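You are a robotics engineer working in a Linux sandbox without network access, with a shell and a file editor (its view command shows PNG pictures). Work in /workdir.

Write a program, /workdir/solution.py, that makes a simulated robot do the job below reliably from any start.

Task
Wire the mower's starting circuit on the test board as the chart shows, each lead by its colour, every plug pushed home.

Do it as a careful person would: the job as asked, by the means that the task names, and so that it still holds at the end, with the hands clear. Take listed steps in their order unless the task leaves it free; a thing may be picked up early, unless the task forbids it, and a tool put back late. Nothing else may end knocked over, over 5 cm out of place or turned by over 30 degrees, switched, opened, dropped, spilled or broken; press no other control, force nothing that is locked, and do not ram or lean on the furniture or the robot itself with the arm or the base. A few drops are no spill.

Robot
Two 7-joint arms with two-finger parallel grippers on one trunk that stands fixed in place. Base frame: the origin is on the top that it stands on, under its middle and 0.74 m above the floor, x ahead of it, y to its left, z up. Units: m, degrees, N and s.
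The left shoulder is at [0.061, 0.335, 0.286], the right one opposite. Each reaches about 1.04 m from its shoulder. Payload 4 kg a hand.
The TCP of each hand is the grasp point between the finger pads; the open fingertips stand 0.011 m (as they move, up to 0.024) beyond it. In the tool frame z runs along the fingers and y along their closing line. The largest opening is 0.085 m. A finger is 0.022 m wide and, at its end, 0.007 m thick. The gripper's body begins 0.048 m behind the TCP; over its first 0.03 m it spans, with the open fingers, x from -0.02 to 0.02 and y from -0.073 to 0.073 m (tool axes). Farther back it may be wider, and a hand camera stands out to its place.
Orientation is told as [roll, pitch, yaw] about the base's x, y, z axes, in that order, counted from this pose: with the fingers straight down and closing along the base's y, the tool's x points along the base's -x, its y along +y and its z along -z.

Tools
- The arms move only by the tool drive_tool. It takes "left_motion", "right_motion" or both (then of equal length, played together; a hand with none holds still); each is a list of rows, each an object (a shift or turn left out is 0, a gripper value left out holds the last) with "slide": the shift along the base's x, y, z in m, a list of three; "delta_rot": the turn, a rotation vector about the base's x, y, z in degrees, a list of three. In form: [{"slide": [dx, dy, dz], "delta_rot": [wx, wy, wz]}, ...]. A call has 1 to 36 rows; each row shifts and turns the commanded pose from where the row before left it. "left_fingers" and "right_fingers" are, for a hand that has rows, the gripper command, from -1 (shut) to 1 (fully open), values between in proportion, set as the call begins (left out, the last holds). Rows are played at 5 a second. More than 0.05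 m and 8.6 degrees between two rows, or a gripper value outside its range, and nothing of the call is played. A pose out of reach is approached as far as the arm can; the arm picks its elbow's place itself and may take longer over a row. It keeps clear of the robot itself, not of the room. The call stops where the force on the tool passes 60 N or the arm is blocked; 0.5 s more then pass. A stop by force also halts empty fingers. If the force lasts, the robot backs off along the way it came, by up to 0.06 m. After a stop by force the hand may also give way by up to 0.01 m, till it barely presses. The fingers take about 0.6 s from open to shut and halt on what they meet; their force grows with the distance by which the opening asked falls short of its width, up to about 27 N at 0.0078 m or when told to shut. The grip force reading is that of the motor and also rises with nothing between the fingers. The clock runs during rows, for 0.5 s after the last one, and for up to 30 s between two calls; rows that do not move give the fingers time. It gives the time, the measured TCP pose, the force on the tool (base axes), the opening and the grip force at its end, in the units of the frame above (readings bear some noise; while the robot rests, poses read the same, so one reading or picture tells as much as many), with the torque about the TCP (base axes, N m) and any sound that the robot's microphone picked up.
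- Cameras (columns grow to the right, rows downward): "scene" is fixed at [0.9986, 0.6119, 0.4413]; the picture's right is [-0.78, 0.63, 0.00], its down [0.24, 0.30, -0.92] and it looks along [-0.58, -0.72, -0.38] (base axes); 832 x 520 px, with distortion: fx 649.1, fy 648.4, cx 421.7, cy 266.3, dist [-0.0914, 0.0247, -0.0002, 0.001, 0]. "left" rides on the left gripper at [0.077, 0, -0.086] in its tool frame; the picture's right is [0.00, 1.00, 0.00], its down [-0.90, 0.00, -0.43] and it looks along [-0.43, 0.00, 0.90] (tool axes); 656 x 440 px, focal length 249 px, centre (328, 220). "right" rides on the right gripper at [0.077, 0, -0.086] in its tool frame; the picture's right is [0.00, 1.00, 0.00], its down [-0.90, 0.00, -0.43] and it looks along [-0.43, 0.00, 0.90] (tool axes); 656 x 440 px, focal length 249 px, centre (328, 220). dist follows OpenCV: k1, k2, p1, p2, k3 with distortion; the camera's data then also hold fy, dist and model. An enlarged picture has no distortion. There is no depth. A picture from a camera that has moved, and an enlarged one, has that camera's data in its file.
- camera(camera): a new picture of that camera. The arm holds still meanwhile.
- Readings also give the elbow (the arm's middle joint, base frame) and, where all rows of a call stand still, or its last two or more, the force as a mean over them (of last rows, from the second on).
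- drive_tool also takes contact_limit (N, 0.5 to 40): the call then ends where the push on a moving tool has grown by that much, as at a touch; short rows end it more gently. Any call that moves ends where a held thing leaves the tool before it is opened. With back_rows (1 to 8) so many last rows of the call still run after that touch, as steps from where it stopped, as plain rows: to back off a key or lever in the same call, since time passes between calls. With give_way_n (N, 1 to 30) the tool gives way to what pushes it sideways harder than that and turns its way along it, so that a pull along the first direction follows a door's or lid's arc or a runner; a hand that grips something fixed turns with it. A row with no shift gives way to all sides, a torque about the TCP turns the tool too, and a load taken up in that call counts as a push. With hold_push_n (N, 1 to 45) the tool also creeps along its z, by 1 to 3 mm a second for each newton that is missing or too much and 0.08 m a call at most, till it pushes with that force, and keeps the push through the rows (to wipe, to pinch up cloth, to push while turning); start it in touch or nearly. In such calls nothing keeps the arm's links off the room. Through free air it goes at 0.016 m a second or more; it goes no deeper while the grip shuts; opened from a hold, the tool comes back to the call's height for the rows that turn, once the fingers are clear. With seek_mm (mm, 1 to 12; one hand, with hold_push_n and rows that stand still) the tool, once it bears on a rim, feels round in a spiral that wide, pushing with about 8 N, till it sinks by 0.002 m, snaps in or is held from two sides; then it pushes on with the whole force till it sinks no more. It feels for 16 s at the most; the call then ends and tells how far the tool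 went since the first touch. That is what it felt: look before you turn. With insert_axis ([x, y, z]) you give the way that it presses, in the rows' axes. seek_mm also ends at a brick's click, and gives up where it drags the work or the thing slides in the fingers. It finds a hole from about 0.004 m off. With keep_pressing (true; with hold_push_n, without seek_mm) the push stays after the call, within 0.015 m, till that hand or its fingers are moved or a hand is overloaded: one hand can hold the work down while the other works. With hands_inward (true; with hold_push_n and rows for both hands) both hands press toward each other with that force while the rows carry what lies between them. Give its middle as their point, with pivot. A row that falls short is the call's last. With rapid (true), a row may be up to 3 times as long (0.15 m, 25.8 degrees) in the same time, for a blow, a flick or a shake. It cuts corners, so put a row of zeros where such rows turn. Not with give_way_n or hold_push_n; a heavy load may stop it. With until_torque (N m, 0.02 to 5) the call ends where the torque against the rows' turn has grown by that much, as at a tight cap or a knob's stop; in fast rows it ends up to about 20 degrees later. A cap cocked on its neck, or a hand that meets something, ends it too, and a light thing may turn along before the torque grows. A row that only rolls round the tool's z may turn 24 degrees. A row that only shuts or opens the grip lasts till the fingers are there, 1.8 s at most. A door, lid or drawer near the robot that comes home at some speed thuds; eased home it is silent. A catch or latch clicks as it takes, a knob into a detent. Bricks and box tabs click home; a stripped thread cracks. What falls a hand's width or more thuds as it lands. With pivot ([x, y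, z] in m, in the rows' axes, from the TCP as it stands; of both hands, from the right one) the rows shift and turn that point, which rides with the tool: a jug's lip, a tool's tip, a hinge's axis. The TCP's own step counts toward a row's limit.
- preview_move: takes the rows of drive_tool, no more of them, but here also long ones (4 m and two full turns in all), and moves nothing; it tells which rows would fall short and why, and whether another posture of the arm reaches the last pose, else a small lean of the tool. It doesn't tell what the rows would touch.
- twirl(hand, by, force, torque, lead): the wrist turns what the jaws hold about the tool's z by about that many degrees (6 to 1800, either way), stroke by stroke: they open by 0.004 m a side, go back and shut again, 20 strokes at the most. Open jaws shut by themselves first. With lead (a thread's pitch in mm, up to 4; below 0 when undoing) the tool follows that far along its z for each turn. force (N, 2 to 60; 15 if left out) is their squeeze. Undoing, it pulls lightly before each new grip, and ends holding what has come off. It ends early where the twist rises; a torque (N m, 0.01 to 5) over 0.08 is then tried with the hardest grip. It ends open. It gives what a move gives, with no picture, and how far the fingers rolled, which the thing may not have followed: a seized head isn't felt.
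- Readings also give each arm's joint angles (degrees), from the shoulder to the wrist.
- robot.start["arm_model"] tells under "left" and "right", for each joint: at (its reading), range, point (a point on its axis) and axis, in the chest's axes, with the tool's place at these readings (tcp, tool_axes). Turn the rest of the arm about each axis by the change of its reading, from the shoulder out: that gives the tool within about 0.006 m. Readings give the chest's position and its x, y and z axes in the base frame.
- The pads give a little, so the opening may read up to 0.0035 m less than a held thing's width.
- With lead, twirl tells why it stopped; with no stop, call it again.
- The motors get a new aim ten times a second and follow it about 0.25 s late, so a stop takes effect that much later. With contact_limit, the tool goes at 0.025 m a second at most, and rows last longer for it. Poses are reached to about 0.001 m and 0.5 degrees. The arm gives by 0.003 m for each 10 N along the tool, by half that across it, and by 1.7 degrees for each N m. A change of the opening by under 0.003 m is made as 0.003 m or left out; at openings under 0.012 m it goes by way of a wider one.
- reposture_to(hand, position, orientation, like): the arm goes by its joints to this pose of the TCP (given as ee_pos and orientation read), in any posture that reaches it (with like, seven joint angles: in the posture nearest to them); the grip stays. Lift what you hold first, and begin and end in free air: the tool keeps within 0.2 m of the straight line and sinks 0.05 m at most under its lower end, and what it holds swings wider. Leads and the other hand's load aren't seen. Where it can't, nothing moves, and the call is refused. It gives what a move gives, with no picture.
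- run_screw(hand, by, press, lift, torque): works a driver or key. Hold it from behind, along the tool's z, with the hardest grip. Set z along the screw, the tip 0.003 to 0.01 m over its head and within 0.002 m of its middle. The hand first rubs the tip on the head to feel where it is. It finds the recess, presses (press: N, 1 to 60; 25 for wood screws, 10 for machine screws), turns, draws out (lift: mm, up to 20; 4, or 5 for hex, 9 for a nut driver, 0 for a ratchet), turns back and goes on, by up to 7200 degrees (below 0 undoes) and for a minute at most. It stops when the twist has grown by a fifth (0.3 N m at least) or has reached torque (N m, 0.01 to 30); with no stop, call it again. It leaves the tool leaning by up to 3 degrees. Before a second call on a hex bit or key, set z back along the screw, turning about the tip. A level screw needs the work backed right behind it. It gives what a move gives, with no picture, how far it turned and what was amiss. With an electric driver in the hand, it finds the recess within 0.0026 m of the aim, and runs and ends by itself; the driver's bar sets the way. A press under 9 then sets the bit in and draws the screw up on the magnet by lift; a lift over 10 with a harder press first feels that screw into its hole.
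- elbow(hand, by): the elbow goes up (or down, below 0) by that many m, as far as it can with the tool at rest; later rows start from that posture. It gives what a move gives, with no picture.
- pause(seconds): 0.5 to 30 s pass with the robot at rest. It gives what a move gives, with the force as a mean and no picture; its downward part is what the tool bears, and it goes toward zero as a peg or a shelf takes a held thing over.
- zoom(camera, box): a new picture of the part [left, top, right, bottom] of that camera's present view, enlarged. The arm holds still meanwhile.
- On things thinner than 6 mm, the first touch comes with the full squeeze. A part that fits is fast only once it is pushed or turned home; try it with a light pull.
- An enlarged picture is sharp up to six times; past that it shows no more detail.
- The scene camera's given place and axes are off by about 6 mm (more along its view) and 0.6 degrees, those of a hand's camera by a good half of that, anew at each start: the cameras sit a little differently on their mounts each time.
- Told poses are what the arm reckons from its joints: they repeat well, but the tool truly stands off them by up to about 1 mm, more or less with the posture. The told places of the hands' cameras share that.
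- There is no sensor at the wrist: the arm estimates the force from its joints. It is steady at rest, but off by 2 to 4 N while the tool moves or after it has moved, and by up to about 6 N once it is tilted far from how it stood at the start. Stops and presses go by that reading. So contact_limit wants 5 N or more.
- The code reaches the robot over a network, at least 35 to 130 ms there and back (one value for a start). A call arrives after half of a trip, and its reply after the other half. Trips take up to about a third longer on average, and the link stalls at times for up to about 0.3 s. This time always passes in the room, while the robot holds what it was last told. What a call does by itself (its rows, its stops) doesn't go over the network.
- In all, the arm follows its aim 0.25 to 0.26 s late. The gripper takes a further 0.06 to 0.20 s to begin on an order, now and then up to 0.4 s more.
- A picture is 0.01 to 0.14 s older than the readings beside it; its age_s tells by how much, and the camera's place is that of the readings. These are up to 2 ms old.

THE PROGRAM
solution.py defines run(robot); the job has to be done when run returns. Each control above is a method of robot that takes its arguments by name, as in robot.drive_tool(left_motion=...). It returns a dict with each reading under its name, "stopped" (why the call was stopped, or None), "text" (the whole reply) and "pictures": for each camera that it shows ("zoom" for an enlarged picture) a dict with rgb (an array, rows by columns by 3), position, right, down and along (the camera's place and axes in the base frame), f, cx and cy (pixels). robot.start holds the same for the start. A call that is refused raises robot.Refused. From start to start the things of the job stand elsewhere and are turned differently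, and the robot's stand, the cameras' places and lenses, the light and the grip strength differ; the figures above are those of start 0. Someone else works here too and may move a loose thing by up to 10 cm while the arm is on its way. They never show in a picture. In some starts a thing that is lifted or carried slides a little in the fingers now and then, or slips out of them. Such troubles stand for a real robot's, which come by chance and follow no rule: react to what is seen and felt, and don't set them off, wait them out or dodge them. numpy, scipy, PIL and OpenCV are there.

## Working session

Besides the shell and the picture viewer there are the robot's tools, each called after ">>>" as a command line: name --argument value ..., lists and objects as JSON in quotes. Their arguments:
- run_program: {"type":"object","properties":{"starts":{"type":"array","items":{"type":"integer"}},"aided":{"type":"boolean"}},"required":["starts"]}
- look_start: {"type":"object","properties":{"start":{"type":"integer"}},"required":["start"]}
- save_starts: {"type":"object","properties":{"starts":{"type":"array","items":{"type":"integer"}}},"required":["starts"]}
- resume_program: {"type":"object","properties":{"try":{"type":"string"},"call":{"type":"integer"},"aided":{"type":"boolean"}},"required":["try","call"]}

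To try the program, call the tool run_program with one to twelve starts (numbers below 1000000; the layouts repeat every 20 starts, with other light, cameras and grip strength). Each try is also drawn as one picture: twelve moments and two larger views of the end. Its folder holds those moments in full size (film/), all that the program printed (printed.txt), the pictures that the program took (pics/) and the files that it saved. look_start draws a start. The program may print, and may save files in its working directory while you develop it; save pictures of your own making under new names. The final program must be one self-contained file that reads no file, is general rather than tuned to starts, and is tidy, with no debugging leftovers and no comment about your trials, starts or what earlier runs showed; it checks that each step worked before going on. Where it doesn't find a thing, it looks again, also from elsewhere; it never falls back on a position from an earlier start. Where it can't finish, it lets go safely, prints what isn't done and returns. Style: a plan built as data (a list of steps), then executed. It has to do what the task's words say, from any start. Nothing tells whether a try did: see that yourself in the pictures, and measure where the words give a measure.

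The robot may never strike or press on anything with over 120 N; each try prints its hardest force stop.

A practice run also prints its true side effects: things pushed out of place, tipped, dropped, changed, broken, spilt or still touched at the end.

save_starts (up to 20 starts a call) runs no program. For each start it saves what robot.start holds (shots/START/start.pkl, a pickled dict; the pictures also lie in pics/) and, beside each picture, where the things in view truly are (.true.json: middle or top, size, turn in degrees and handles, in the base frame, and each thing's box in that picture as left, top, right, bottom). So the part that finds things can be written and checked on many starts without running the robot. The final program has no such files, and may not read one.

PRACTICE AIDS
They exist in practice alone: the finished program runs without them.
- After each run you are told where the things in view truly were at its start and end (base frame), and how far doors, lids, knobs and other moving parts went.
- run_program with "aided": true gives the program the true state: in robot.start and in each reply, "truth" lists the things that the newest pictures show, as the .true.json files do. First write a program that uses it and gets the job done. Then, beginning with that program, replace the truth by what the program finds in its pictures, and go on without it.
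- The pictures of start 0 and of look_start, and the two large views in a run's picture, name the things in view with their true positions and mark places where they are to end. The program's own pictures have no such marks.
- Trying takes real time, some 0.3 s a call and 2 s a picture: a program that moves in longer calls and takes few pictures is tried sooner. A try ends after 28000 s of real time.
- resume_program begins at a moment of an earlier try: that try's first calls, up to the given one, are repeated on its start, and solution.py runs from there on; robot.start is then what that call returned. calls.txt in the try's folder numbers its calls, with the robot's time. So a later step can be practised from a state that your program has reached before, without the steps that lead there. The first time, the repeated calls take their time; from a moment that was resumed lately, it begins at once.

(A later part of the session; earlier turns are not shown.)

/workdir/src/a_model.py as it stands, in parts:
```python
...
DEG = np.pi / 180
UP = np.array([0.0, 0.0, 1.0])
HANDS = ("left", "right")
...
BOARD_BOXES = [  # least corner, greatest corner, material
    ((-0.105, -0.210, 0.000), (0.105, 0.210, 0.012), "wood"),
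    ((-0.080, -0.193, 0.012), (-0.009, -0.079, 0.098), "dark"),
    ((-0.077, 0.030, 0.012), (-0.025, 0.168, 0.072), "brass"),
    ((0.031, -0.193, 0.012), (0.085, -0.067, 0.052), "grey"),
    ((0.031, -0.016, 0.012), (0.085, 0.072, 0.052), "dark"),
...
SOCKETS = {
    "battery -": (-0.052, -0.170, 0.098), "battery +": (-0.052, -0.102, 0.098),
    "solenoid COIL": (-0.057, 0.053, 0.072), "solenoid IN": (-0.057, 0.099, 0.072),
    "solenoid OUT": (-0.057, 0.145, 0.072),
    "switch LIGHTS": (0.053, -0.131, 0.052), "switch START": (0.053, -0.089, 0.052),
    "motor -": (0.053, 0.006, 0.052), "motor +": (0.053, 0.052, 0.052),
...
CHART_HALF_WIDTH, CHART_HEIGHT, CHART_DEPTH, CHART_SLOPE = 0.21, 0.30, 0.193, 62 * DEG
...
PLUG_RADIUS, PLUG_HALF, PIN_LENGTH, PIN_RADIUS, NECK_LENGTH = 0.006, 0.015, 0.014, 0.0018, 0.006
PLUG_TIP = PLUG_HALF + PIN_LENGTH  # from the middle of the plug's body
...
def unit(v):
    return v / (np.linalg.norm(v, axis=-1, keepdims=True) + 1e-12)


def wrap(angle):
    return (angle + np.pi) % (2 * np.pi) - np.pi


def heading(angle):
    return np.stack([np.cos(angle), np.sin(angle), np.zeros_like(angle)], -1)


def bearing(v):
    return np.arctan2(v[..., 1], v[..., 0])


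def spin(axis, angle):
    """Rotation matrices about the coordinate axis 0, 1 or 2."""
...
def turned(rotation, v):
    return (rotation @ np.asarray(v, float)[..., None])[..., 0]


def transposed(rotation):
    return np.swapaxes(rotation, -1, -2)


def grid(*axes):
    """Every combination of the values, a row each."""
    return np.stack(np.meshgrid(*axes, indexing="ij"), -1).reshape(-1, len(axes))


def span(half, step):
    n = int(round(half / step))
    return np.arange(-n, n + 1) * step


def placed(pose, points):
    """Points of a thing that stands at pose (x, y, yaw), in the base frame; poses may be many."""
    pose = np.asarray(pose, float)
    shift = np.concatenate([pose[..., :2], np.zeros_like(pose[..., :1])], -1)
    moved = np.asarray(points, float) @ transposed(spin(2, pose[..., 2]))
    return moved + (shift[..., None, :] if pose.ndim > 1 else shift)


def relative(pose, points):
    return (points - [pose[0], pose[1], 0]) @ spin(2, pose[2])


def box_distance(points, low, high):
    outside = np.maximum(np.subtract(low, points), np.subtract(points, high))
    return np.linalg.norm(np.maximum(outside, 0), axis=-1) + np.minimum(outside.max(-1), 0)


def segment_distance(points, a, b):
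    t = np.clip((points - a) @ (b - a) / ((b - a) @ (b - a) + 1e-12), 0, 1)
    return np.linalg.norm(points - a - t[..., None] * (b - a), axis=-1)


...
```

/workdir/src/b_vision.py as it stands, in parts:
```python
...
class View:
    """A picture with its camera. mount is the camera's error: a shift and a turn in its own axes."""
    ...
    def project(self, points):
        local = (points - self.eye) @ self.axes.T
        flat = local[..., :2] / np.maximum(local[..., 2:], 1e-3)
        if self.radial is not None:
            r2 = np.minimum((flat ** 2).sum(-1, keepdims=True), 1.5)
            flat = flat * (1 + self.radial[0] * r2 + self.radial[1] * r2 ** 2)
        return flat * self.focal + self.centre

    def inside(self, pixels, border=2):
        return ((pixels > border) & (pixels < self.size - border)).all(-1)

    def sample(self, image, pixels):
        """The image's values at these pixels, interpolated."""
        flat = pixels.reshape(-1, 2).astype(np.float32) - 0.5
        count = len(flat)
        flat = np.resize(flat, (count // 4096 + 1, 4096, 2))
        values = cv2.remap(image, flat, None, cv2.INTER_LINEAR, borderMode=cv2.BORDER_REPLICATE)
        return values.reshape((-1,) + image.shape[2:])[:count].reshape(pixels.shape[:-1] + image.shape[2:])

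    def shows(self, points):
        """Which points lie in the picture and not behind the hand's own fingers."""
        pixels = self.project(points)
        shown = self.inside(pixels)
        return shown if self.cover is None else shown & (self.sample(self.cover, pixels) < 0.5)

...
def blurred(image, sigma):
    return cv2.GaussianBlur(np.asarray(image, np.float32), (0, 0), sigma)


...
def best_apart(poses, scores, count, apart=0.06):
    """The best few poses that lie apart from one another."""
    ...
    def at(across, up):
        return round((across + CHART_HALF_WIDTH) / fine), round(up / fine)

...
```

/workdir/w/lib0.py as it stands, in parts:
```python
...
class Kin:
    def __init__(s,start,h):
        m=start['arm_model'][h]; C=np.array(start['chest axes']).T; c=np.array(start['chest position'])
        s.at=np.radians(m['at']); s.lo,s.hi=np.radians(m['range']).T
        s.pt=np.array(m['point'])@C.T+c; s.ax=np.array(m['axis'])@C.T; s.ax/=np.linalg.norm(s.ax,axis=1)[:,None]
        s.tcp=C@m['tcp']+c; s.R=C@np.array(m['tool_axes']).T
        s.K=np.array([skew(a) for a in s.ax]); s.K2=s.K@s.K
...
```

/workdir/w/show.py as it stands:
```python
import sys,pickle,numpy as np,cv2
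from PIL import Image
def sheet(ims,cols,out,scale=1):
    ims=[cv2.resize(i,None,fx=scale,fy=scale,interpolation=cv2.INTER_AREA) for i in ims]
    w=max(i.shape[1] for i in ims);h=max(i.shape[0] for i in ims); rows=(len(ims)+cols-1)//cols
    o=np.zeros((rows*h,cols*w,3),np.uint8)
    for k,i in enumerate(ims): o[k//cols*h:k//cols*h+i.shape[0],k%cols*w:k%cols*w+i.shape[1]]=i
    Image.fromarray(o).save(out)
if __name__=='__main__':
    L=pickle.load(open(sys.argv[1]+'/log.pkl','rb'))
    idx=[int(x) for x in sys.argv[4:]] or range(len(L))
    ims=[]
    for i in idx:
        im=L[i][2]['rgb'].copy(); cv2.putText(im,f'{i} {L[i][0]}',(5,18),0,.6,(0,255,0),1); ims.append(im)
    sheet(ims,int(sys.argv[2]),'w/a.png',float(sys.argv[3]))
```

```bash
cd /workdir; cat > src/c_arm.py <<'E'
# ---------------------------------------------------------------------------------------------
# The arms and the room they move in
# ---------------------------------------------------------------------------------------------

SWIVELS = span(75 * DEG, 15 * DEG)  # the elbow's places round the line from shoulder to wrist
JOINT_WEIGHTS = np.array([1.0, 1.0, 0.7, 1.0, 0.5, 0.7, 0.3])
REST = np.radians([70, 15, 0, 70, 0, 95, 0])  # high up and out to the arm's own side
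FINGERTIP, PAD_HALF = np.array([0.0, 0.0, 0.024]), 0.011
DOWNWARD = np.diag([1.0, -1.0, -1.0])  # the tool's axes with the fingers down and the camera toward x


def hand_balls(opening):
    """Balls that fill the hand, as rows of x, y, z and radius in the tool's frame."""
    gap = opening / 2
    paired = [(0.007, gap + 0.004, 0.019, 0.005), (-0.007, gap + 0.004, 0.019, 0.005),
              (0, gap + 0.003, 0.003, 0.012), (0, gap + 0.004, -0.012, 0.013), (0, gap + 0.016, -0.032, 0.019),
              (0, 0.049, -0.058, 0.02), (0, 0.051, -0.08, 0.02), (0, 0.02, -0.07, 0.025), (0, 0.02, -0.095, 0.027),
              (0.057, 0.03, -0.158, 0.026)]
    single = [(-0.043, 0, -0.095, 0.02), (-0.043, 0, -0.115, 0.02), (0.05, 0, -0.11, 0.02), (0.081, 0, -0.102, 0.023),
              (0.057, 0, -0.158, 0.026), (0, 0, -0.125, 0.044), (0, 0, -0.16, 0.048), (0, 0, -0.21, 0.052),
              (0, 0, -0.26, 0.052), (0, 0, -0.31, 0.056)]
    return np.concatenate([paired, np.multiply(paired, [1, -1, 1, 1]), single])


def carried(position, rotation, points):
    """Points of the tool's frame in the base frame, for one or many poses of the tool."""
    return position[..., None, :] + points @ transposed(rotation)


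def crowding(clearance, wanted):
    """The cost of having less clearance than wanted; none at all is ruled out."""
    return np.where(clearance < 0, np.inf, (np.maximum(wanted - clearance, 0) / wanted) ** 2)


class Arm:
    """An arm's joints, from the robot's own model."""

    def __init__(self, start, hand):
        model, chest, middle = start["arm_model"][hand], np.array(start["chest axes"]), start["chest position"]
        self.at, self.limits = np.radians(model["at"]), np.radians(model["range"]).T
        self.limits[0, 3] = 12 * DEG  # an arm stretched further can't be steered
        self.pivots, self.axes = model["point"] @ chest + middle, unit(model["axis"] @ chest)
        self.tcp, self.tool = model["tcp"] @ chest + middle, (model["tool_axes"] @ chest).T
        tcp, _, pivots, axes = self.forward(np.zeros(7))
        self.signs = np.sign(axes.sum(1))
        self.shoulder = np.r_[pivots[0, :2], pivots[1, 2]]
        self.upper, self.fore, self.wrist = np.diff(np.r_[pivots[1::2, 2], tcp[2]])
        self.offsets = np.diff(pivots[[0, 2, 4], 1])
        self.rest = REST * self.signs * [np.sign(self.shoulder[1]), 1, 1, 1, 1, 1, 1]

    def forward(self, joints):
        """The tool's position and rotation and the joints' pivots and axes at these joint angles."""
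        rotation, shift, pivots, axes = np.eye(3), np.zeros(joints.shape[:-1] + (3,)), [], []
        for i in range(7):
            pivots.append(rotation @ self.pivots[i] + shift)
            axes.append(rotation @ self.axes[i] + 0 * shift)
            turn = Rotation.from_rotvec(np.reshape(joints[..., i] - self.at[i], (-1, 1)) * self.axes[i])
            rotation = rotation @ turn.as_matrix().reshape(joints.shape[:-1] + (3, 3))
            shift = pivots[-1] - rotation @ self.pivots[i]
        return rotation @ self.tcp + shift, rotation @ self.tool, np.stack(pivots, -2), np.stack(axes, -2)

    def postures(self, position, rotation):
        """For each tool pose, the joint angles, elbow and wrist for every swivel and both flips of the wrist."""
        aim = way = (position - self.wrist * rotation[..., 2] - self.shoulder)[..., None, :]
        for _ in range(3):
            reach = np.linalg.norm(way, axis=-1, keepdims=True)
            along = way / reach
            above = unit(UP - along * along[..., 2:])
            outward = np.cos(SWIVELS)[:, None] * above + np.sin(SWIVELS)[:, None] * np.cross(along, above)
            cosine = np.clip((self.upper ** 2 + reach ** 2 - self.fore ** 2) / (2 * self.upper * reach), -1, 1)
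            upper = cosine * along + np.sqrt(1 - cosine ** 2) * outward
            side = np.where((upper * aim)[..., :2].sum(-1) < 0, -1, 1)
            angles = [bearing(upper * side[..., None]), side * np.arccos(np.clip(upper[..., 2], -1, 1))]
            first = spin(2, angles[0]) @ spin(1, angles[1])
            fore = turned(transposed(first), unit(way - self.upper * upper))
            angles += [bearing(fore), np.arccos(fore[..., 2])]
            second = first @ spin(2, angles[2]) @ spin(1, angles[3])
            way = aim - self.offsets[0] * first[..., 1] - self.offsets[1] * second[..., 1]
        rest = transposed(second) @ (rotation * [-1, -1, 1])[..., None, :, :]
        angles += [bearing(rest[..., 2]), np.arccos(np.clip(rest[..., 2, 2], -1, 1)),
                   np.arctan2(rest[..., 2, 1], -rest[..., 2, 0])]
        joints = np.stack(angles, -1)
        flipped = wrap(joints * [1, 1, 1, 1, 1, -1, 1] + [0, 0, 0, 0, np.pi, 0, np.pi])
        joints = np.concatenate([joints, flipped], -2) * self.signs
        return joints, self.shoulder + self.upper * upper, self.shoulder + aim

    def strain(self, joints):
        """The cost of joint angles near their limits."""
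        margin = np.minimum(joints - self.limits[0], self.limits[1] - joints)
        return crowding(margin - 3 * DEG, 15 * DEG).sum(-1)

    def capsules(self, joints):
        """The arm above its shoulder as capsules: one end, the other, radius."""
        tcp, _, pivots, _ = self.forward(joints)
        return [(pivots[1], pivots[3], 0.06), (pivots[3], pivots[5], 0.06), (pivots[5], tcp, 0.1)]


class Room:
    """What the arms have to keep clear of."""

    def __init__(self, arms):
        self.board = self.chart = None
        self.plugged = []  # the sockets that hold a plug
        self.posts = [(arm.shoulder * [1, 1, 0], arm.shoulder, 0.05) for arm in arms.values()]
        self.posts += [(np.zeros(3), UP * 0.04, 0.05), (np.zeros(3), np.array([-0.08, 0, 1.0]), 0.035)]
        self.arms = {hand: arm.capsules(arm.rest) for hand, arm in arms.items()}

    def socket(self, name):
        return placed(self.board, SOCKETS[name])

    def tall_things(self, points, hand, own_base=True):
        """The distance from the robot's other parts, from the chart and from the unseen room behind the robot."""
        posts = [post for name, post in zip(HANDS + (None, None), self.posts) if own_base or name != hand]
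        posts += self.arms[other(hand)]
        distance = np.min([segment_distance(points, a, b) - radius for a, b, radius in posts], 0)
        distance = np.minimum(distance, box_distance(points, (-9, -9, -9), (-0.07, 9, 0.27)))
        if self.chart is not None:
            local = relative(self.chart, points)
            top = CHART_HEIGHT * np.sin(CHART_SLOPE)
            body = box_distance(local, (-CHART_DEPTH, -CHART_HALF_WIDTH, -9), (0, CHART_HALF_WIDTH, top))
            face = local[..., 0] * np.sin(CHART_SLOPE) + local[..., 2] * np.cos(CHART_SLOPE)
            distance = np.minimum(distance, np.maximum(body, face) - 0.005)
        return distance

    def low_things(self, points):
        """The distance from the board and the plugs in it, with the rise of their cords."""
        distance = np.full(points.shape[:-1], 0.05)
        if self.board is not None:
            local = relative(self.board, points)
            near = (np.abs(local) < [0.2, 0.3, 0.26]).all(-1)
            local = local[near]
            distances = [box_distance(local, low, high) for low, high, _ in BOARD_BOXES]
            for name in self.plugged:
                foot = np.array(SOCKETS[name])
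                distances.append(segment_distance(local, foot, foot + UP * 0.055) - 0.007)
            distance[near] = np.minimum(np.min(distances, 0), 0.05)
        return distance

    def hand_cost(self, hand, position, rotation, balls, wanted=0.015):
        """The cost of the hand's nearness to things, at each of the tool's poses."""
        centres, radii = carried(position, rotation, balls[:, :3]), balls[:, 3]
        low = np.minimum(self.low_things(centres), np.where(radii > 0.015, centres[..., 2], 1)) - radii
        low = np.where(low + radii < 0.05, low, 1)
        tall = self.tall_things(centres, hand) - radii
        return crowding(low.min(-1), wanted) + crowding(tall.min(-1), 0.04)

    def link_cost(self, hand, shoulder, elbow, wrist):
        """The cost of the upper arm's and the forearm's nearness to things."""
        points = [shoulder + t * (elbow - shoulder) for t in (0.6, 1.0)]
        points += [elbow + t * (wrist - elbow) for t in (0.25, 0.5, 0.75)]
        points = np.stack(points, -2)
        clearance = np.minimum(self.tall_things(points, hand, own_base=False), points[..., 2] - 0.15)
        return crowding(clearance.min(-1) - 0.055, 0.05)


def other(hand):
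    return HANDS[1 - HANDS.index(hand)]


E
python3 - <<'E'
import pickle,time
exec(open('/workdir/src/a_model.py').read()+open('/workdir/src/b_vision.py').read()+open('/workdir/src/c_arm.py').read())
np.set_printoptions(precision=4,suppress=True,linewidth=200)
st=pickle.load(open('/workdir/shots/0/start.pkl','rb'))
for h in HANDS:
    a=Arm(st,h); print(a.signs,a.shoulder,a.upper,a.fore,a.wrist,a.offsets,a.forward(a.rest)[0])
    rng=np.random.default_rng(0)
    p=rng.uniform([.1,-.6,0],[.6,.6,.3],(2000,3)); R=spin(2,rng.uniform(-3,3,2000))@spin(1,rng.uniform(-.8,.8,2000))@DOWNWARD
    t=time.time(); q,e,w=a.postures(p,R); print(time.time()-t,q.shape,e.shape,w.shape)
    ok=np.isfinite(a.strain(q)); pp,RR,_,_=a.forward(q)
    err=np.linalg.norm(pp-p[:,None],axis=-1)[ok]; print(ok.any(1).mean(),np.percentile(err,[50,90,99,100]),np.abs(RR-R[:,None])[ok].max())
# pole
import sys; sys.path.insert(0,'/workdir/w')
from PIL import Image
from show import sheet
ims=[]
for s in (2,5,14,18,13,25):
    v=View(pickle.load(open(f'/workdir/shots/{s}/start.pkl','rb'))['pictures']['scene']); im=v.rgb.astype(np.uint8).copy()
    for z in np.arange(0,1,.05):
        for x,c in((0,(0,255,0)),(-.2*z,(255,0,255))):
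            cv2.circle(im,tuple(int(k) for k in v.project(np.array([x,0,z]))),2,c,-1)
    ims.append(im)
sheet(ims,3,'/workdir/w/a.png',.75)
E
```

```text
[-1.  1.  1.  1.  1.  1.  1.] [0.06   0.33   0.2858] 0.420786477228885 0.314326171572495 0.3094999833188192 [ 0.0117 -0.0127] [0.2056 0.7261 0.4102]
0.036191463470458984 (2000, 22, 7) (2000, 11, 3) (2000, 1, 3)
0.6415 [0.0004 0.0005 0.0005 0.0235] 0.0004275800750633829
[ 1.  1. -1.  1. -1.  1. -1.] [ 0.0598 -0.33    0.2858] 0.42079514876283874 0.3144061226198035 0.30949999897445624 [-0.0117  0.0127] [ 0.2054 -0.7261  0.4101]
0.030307769775390625 (2000, 22, 7) (2000, 11, 3) (2000, 1, 3)
0.6625 [0.0004 0.0005 0.0006 0.0235] 0.0003546821864695432
```

View /workdir/w/a.png

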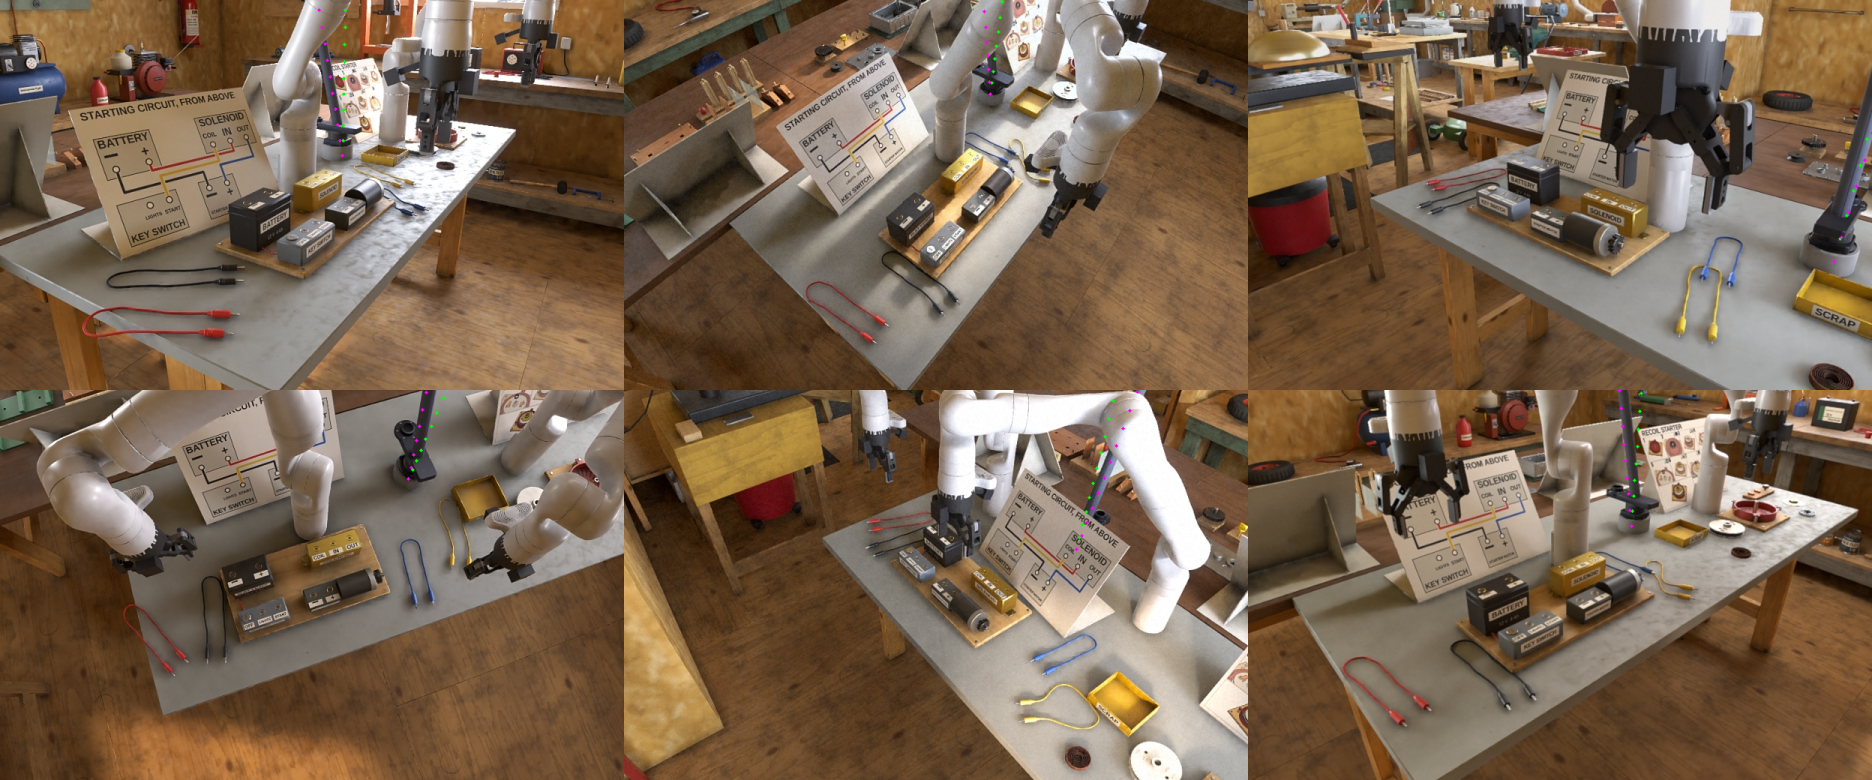

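```bash
cd /workdir; python3 - <<'E'
s=open('src/c_arm.py').read()
s=s.replace('''        self.posts += [(np.zeros(3), UP * 0.04, 0.05), (np.zeros(3), np.array([-0.08, 0, 1.0]), 0.035)]
''','''        self.posts += [(np.zeros(3), np.array([-0.2, 0, 1.0]), 0.035), (np.zeros(3), np.array([0.04, 0, 0.08]), 0.05)]
''')
open('src/c_arm.py','w').write(s)
E
cat > src/b_vision2.py <<'E'
# ---- the table and the plugs -----------------------------------------------------------------

def likeness(rgb, colour):
    """How much each pixel looks like a lead of this colour; only differences between pixels mean anything."""
    red, green, blue = np.moveaxis(np.log(rgb + 8), -1, 0)
    return {"red": red - np.maximum(green, blue), "yellow": np.minimum(red, green) - blue,
            "blue": blue - np.maximum(red, green - 0.4), "black": -np.maximum(red, np.maximum(green, blue))}[colour]


def level_points(middle, half, level, step):
    """A square raster of points round the middle at this height; rows go along x, columns along y."""
    ticks = span(half, step)
    return grid(middle[0] + ticks, middle[1] + ticks, [level]).reshape(len(ticks), len(ticks), 3)


def spot_plugs(view, colour, points, allowed, count):
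    """Plugs that seem to lie at the raster's allowed points: (score, middle, axis), the best first."""
    step = points[0, 1, 1] - points[0, 0, 1]
    image = view.sample(blurred(likeness(view.rgb, colour), 0.7), view.project(points))
    offsets = level_points((0, 0), 0.04, 0, step)
    best, yaws = np.full(image.shape, -1.0), np.zeros(image.shape)
    for yaw in np.arange(36) * 10 * DEG:
        along, aside = offsets @ heading(yaw), offsets @ heading(yaw + np.pi / 2)

        def mean(back, front, near, far, side=np.abs(aside)):
            part = ((along >= back) & (along <= front) & (side >= near) & (side <= far)).astype(np.float32)
            return cv2.filter2D(image, -1, part / part.sum())

        body, beside_cord = mean(-0.013, 0.013, 0, 0.0045), mean(-0.036, -0.023, 0.005, 0.009)
        around = [mean(-0.013, 0.013, 0.009, 0.013, side) for side in (aside, -aside)]
        around += [mean(0.019, 0.027, 0, 0.006), beside_cord]
        contrast = np.minimum(body - np.array(around), 1.2)
        cord = np.minimum(mean(-0.032, -0.018, 0, 0.002) - beside_cord, 0.8)
        score = 0.5 * contrast.min(0) + 0.3 * contrast.mean(0) + 0.3 * cord
        yaws = np.where(score > best, yaw, yaws)
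        best = np.maximum(best, score)
    chosen = allowed & view.shows(points) & (best > 0.2)
    if not chosen.any():
        return []
    rows = np.c_[points[chosen], yaws[chosen], best[chosen]]
    return [(row[4], row[:3], heading(row[3])) for row in best_apart(rows, rows[:, 4], count, 0.02)]


def plug_outline():
    """Points on a plug's outline as rows: along the axis, radius, angle round it, the outward normal's
    share along the axis, and whether the part there is coloured."""
    rows = [(along, PLUG_RADIUS, 0, 0, 1) for along in np.linspace(-0.012, 0.0135, 7)]
    rows += [(PLUG_HALF, PLUG_RADIUS - 0.0002, angle, 1, 1) for angle in np.radians([30, 42, 54, 64])]
    rows += [(-PLUG_HALF, PLUG_RADIUS - 0.0004, 30 * DEG, -1, 1), (-0.018, 0.0036, 0, 0, 1)]
    rows += [(along, PIN_RADIUS, 0, 0, 0) for along in np.linspace(0.018, 0.026, 4)]
    rows += [(PLUG_TIP, 0.0008, 60 * DEG, 1, 0)] * 2
    rows = np.array(rows)
    return np.concatenate([rows, rows * [1, 1, -1, 1, 1] + [0, 0, np.pi, 0, 0]]).T


class PlugImage:
    """Tells how well plugs of one colour, in poses to be tried, fit the edges in a picture."""

    def __init__(self, view, colour):
        self.view, self.outline = view, plug_outline()
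        self.image = np.dstack([np.log(view.rgb + 12), likeness(view.rgb, colour)])
        self.blurs = {}

    def fit(self, middles, axes, probe):
        """Scores up to 1 from the contrast across the outlines, taken probe metres to each side."""
        view, (along, radius, angle, lengthwise, coloured) = self.view, self.outline
        scale = view.focal[0] / np.linalg.norm(middles.mean(0) - view.eye)
        reach = round(max(probe * scale, 1.0), 1)
        if reach not in self.blurs:
            self.blurs[reach] = blurred(self.image, 0.6 * reach)
        aside = unit(np.cross(axes, middles - view.eye))[:, None]
        away = np.cross(aside, axes[:, None])
        away = away * np.sign(((middles - view.eye) * axes).sum(-1))[:, None, None] * -lengthwise[:, None]
        points = middles[:, None] + along[:, None] * axes[:, None]
        points = points + radius[:, None] * (np.cos(angle)[:, None] * aside + np.sin(angle)[:, None] * away)
        outward = np.where(lengthwise[:, None] == 0, np.cos(angle)[:, None] * aside, lengthwise[:, None] * axes[:, None])
        pixels = view.project(points)
        normals = reach * unit(view.project(points + 1e-3 * outward) - pixels)
        step = view.sample(self.blurs[reach], pixels - normals) - view.sample(self.blurs[reach], pixels + normals)
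        edge = np.linalg.norm(step[..., :3], axis=-1) / np.sqrt(3)
        contrast = np.where(coloured, step[..., 3] + 0.3 * edge, 2 * edge)
        return (contrast / (np.abs(contrast) + 0.35) * view.inside(pixels, reach)).mean(-1)

    def seek(self, middle, axis, frame, spread, probes):
        """The plug that fits best near this one, and its score. spread tells how far it may be off:
        along the frame's three axes, and turned toward its second and third."""
        random = np.random.default_rng(0)
        spread = np.array(spread)
        mean, cover = np.zeros(5), np.eye(5)

        def plugs(x):
            x = x * spread
            return middle + x[:, :3] @ frame.T, unit(axis + x[:, 3:] @ frame[:, 1:].T)

        for probe in np.repeat(probes, 5):
            tries = random.multivariate_normal(mean, cover, 500)
            scores = self.fit(*plugs(tries), probe) - 0.004 * (tries ** 2).sum(1)
            elite = tries[np.argsort(-scores)[:40]]
            mean, cover = elite.mean(0), 1.5 * np.cov(elite.T) + 0.1 * cover
        middles, axes = plugs(mean[None])
        return middles[0], axes[0], self.fit(middles, axes, probes[-1])[0]


E
cat > w/t3.py <<'E'
import sys,time,pickle,json,glob; sys.path.insert(0,'w')
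exec(''.join(open(f).read() for f in ['src/a_model.py','src/b_vision.py','src/b_vision2.py','src/c_arm.py']))
from show import sheet
np.set_printoptions(precision=4,suppress=True,linewidth=200)
def draw(im,v,m,u,col=(0,255,0)):
    along, radius, angle, lengthwise, coloured=plug_outline()
    aside=unit(np.cross(u,m-v.eye)); away=np.cross(aside,u)*np.sign((m-v.eye)@u)*-lengthwise[:,None]
    P=m+along[:,None]*u+radius[:,None]*(np.cos(angle)[:,None]*aside+np.sin(angle)[:,None]*away)
    for p in v.project(P): cv2.circle(im,(int((p[0]-.5)*16),int((p[1]-.5)*16)),20,col,-1,cv2.LINE_AA,4)
if __name__=='__main__':
    L=pickle.load(open('runs/005_start0/log.pkl','rb'))
    mount=np.array([-.0036,-.0014,.0034,.0015,-.0055,-.0064]); print(pickle.load(open('w/ba.pkl','rb')).__class__)
    ims=[]
    for i in (1,2,3,4):
        v=View(L[i][2],mount); im=v.rgb.astype(np.uint8).copy()
        for t in L[i][4]:
            if 'plug' in t['name']:
                u=heading(np.array((t['yaw']-90)*DEG)); m=np.array(t['centre'])-.004*u; F=spin(2,(t['yaw']-90)*DEG)
                if not v.shows(m): continue
                t0=time.time()
                mm,uu,sc=PlugImage(v,t['name'].split()[0]).seek(m+[.002,-.002,0],u,F,(.003,.003,.002,.15,.1),(.002,.001,.0004,.00015))
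                print(i,t['name'],(mm-m)@F*1000,uu@F/DEG,sc,time.time()-t0); draw(im,v,mm,uu)
        ims.append(im)
    sheet(ims,2,'w/a.png',1.4)
E
python3 w/t3.py
```

```text
<class 'tuple'>
1 red plug [-0.1676 -1.8092 -2.0687] [56.8117 -4.2889 -6.0701] 0.6359141686485895 0.12265157699584961
1 red plug [-0.3902 -0.7291 -2.5235] [57.2764 -0.1246 -1.4851] 0.601045229031757 0.10845112800598145
1 black plug [ 0.3415 -3.1698 -0.4717] [57.0617  3.8711 -3.4333] 0.3245627121608855 0.1125032901763916
1 black plug [ 1.0031 -1.9999 -2.6674] [57.2178  2.9875 -0.0296] 0.3755818395634231 0.10853743553161621
2 red plug [-0.4459 -2.3553 -2.0582] [57.1373 -3.4572 -2.4865] 0.592601941180759 0.10737395286560059
2 red plug [-0.7408 -1.5846 -3.2103] [57.0842  2.699   4.113 ] 0.5990878573082357 0.10863041877746582
2 black plug [ 0.5777  0.0212 -1.7992] [57.2696 -0.5046 -1.6582] 0.5518729255322562 0.10290789604187012
2 black plug [ 0.2134 -2.3362 -1.7151] [57.1735  3.5679 -1.1245] 0.3988075531133196 0.10260605812072754
3 black plug [ 0.6984 -1.2722 -1.8194] [57.2759  1.4399 -0.4502] 0.3773868784046517 0.1713874340057373
4 black plug [ 0.9701 -0.6849 -5.4137] [57.2793 -0.3462  1.3318] 0.47810017195020965 0.20841217041015625
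4 black plug [ 0.9787 -0.5842 -2.234 ] [57.2941 -0.1581 -0.4062] 0.3974326269977552 0.1159210205078125
```

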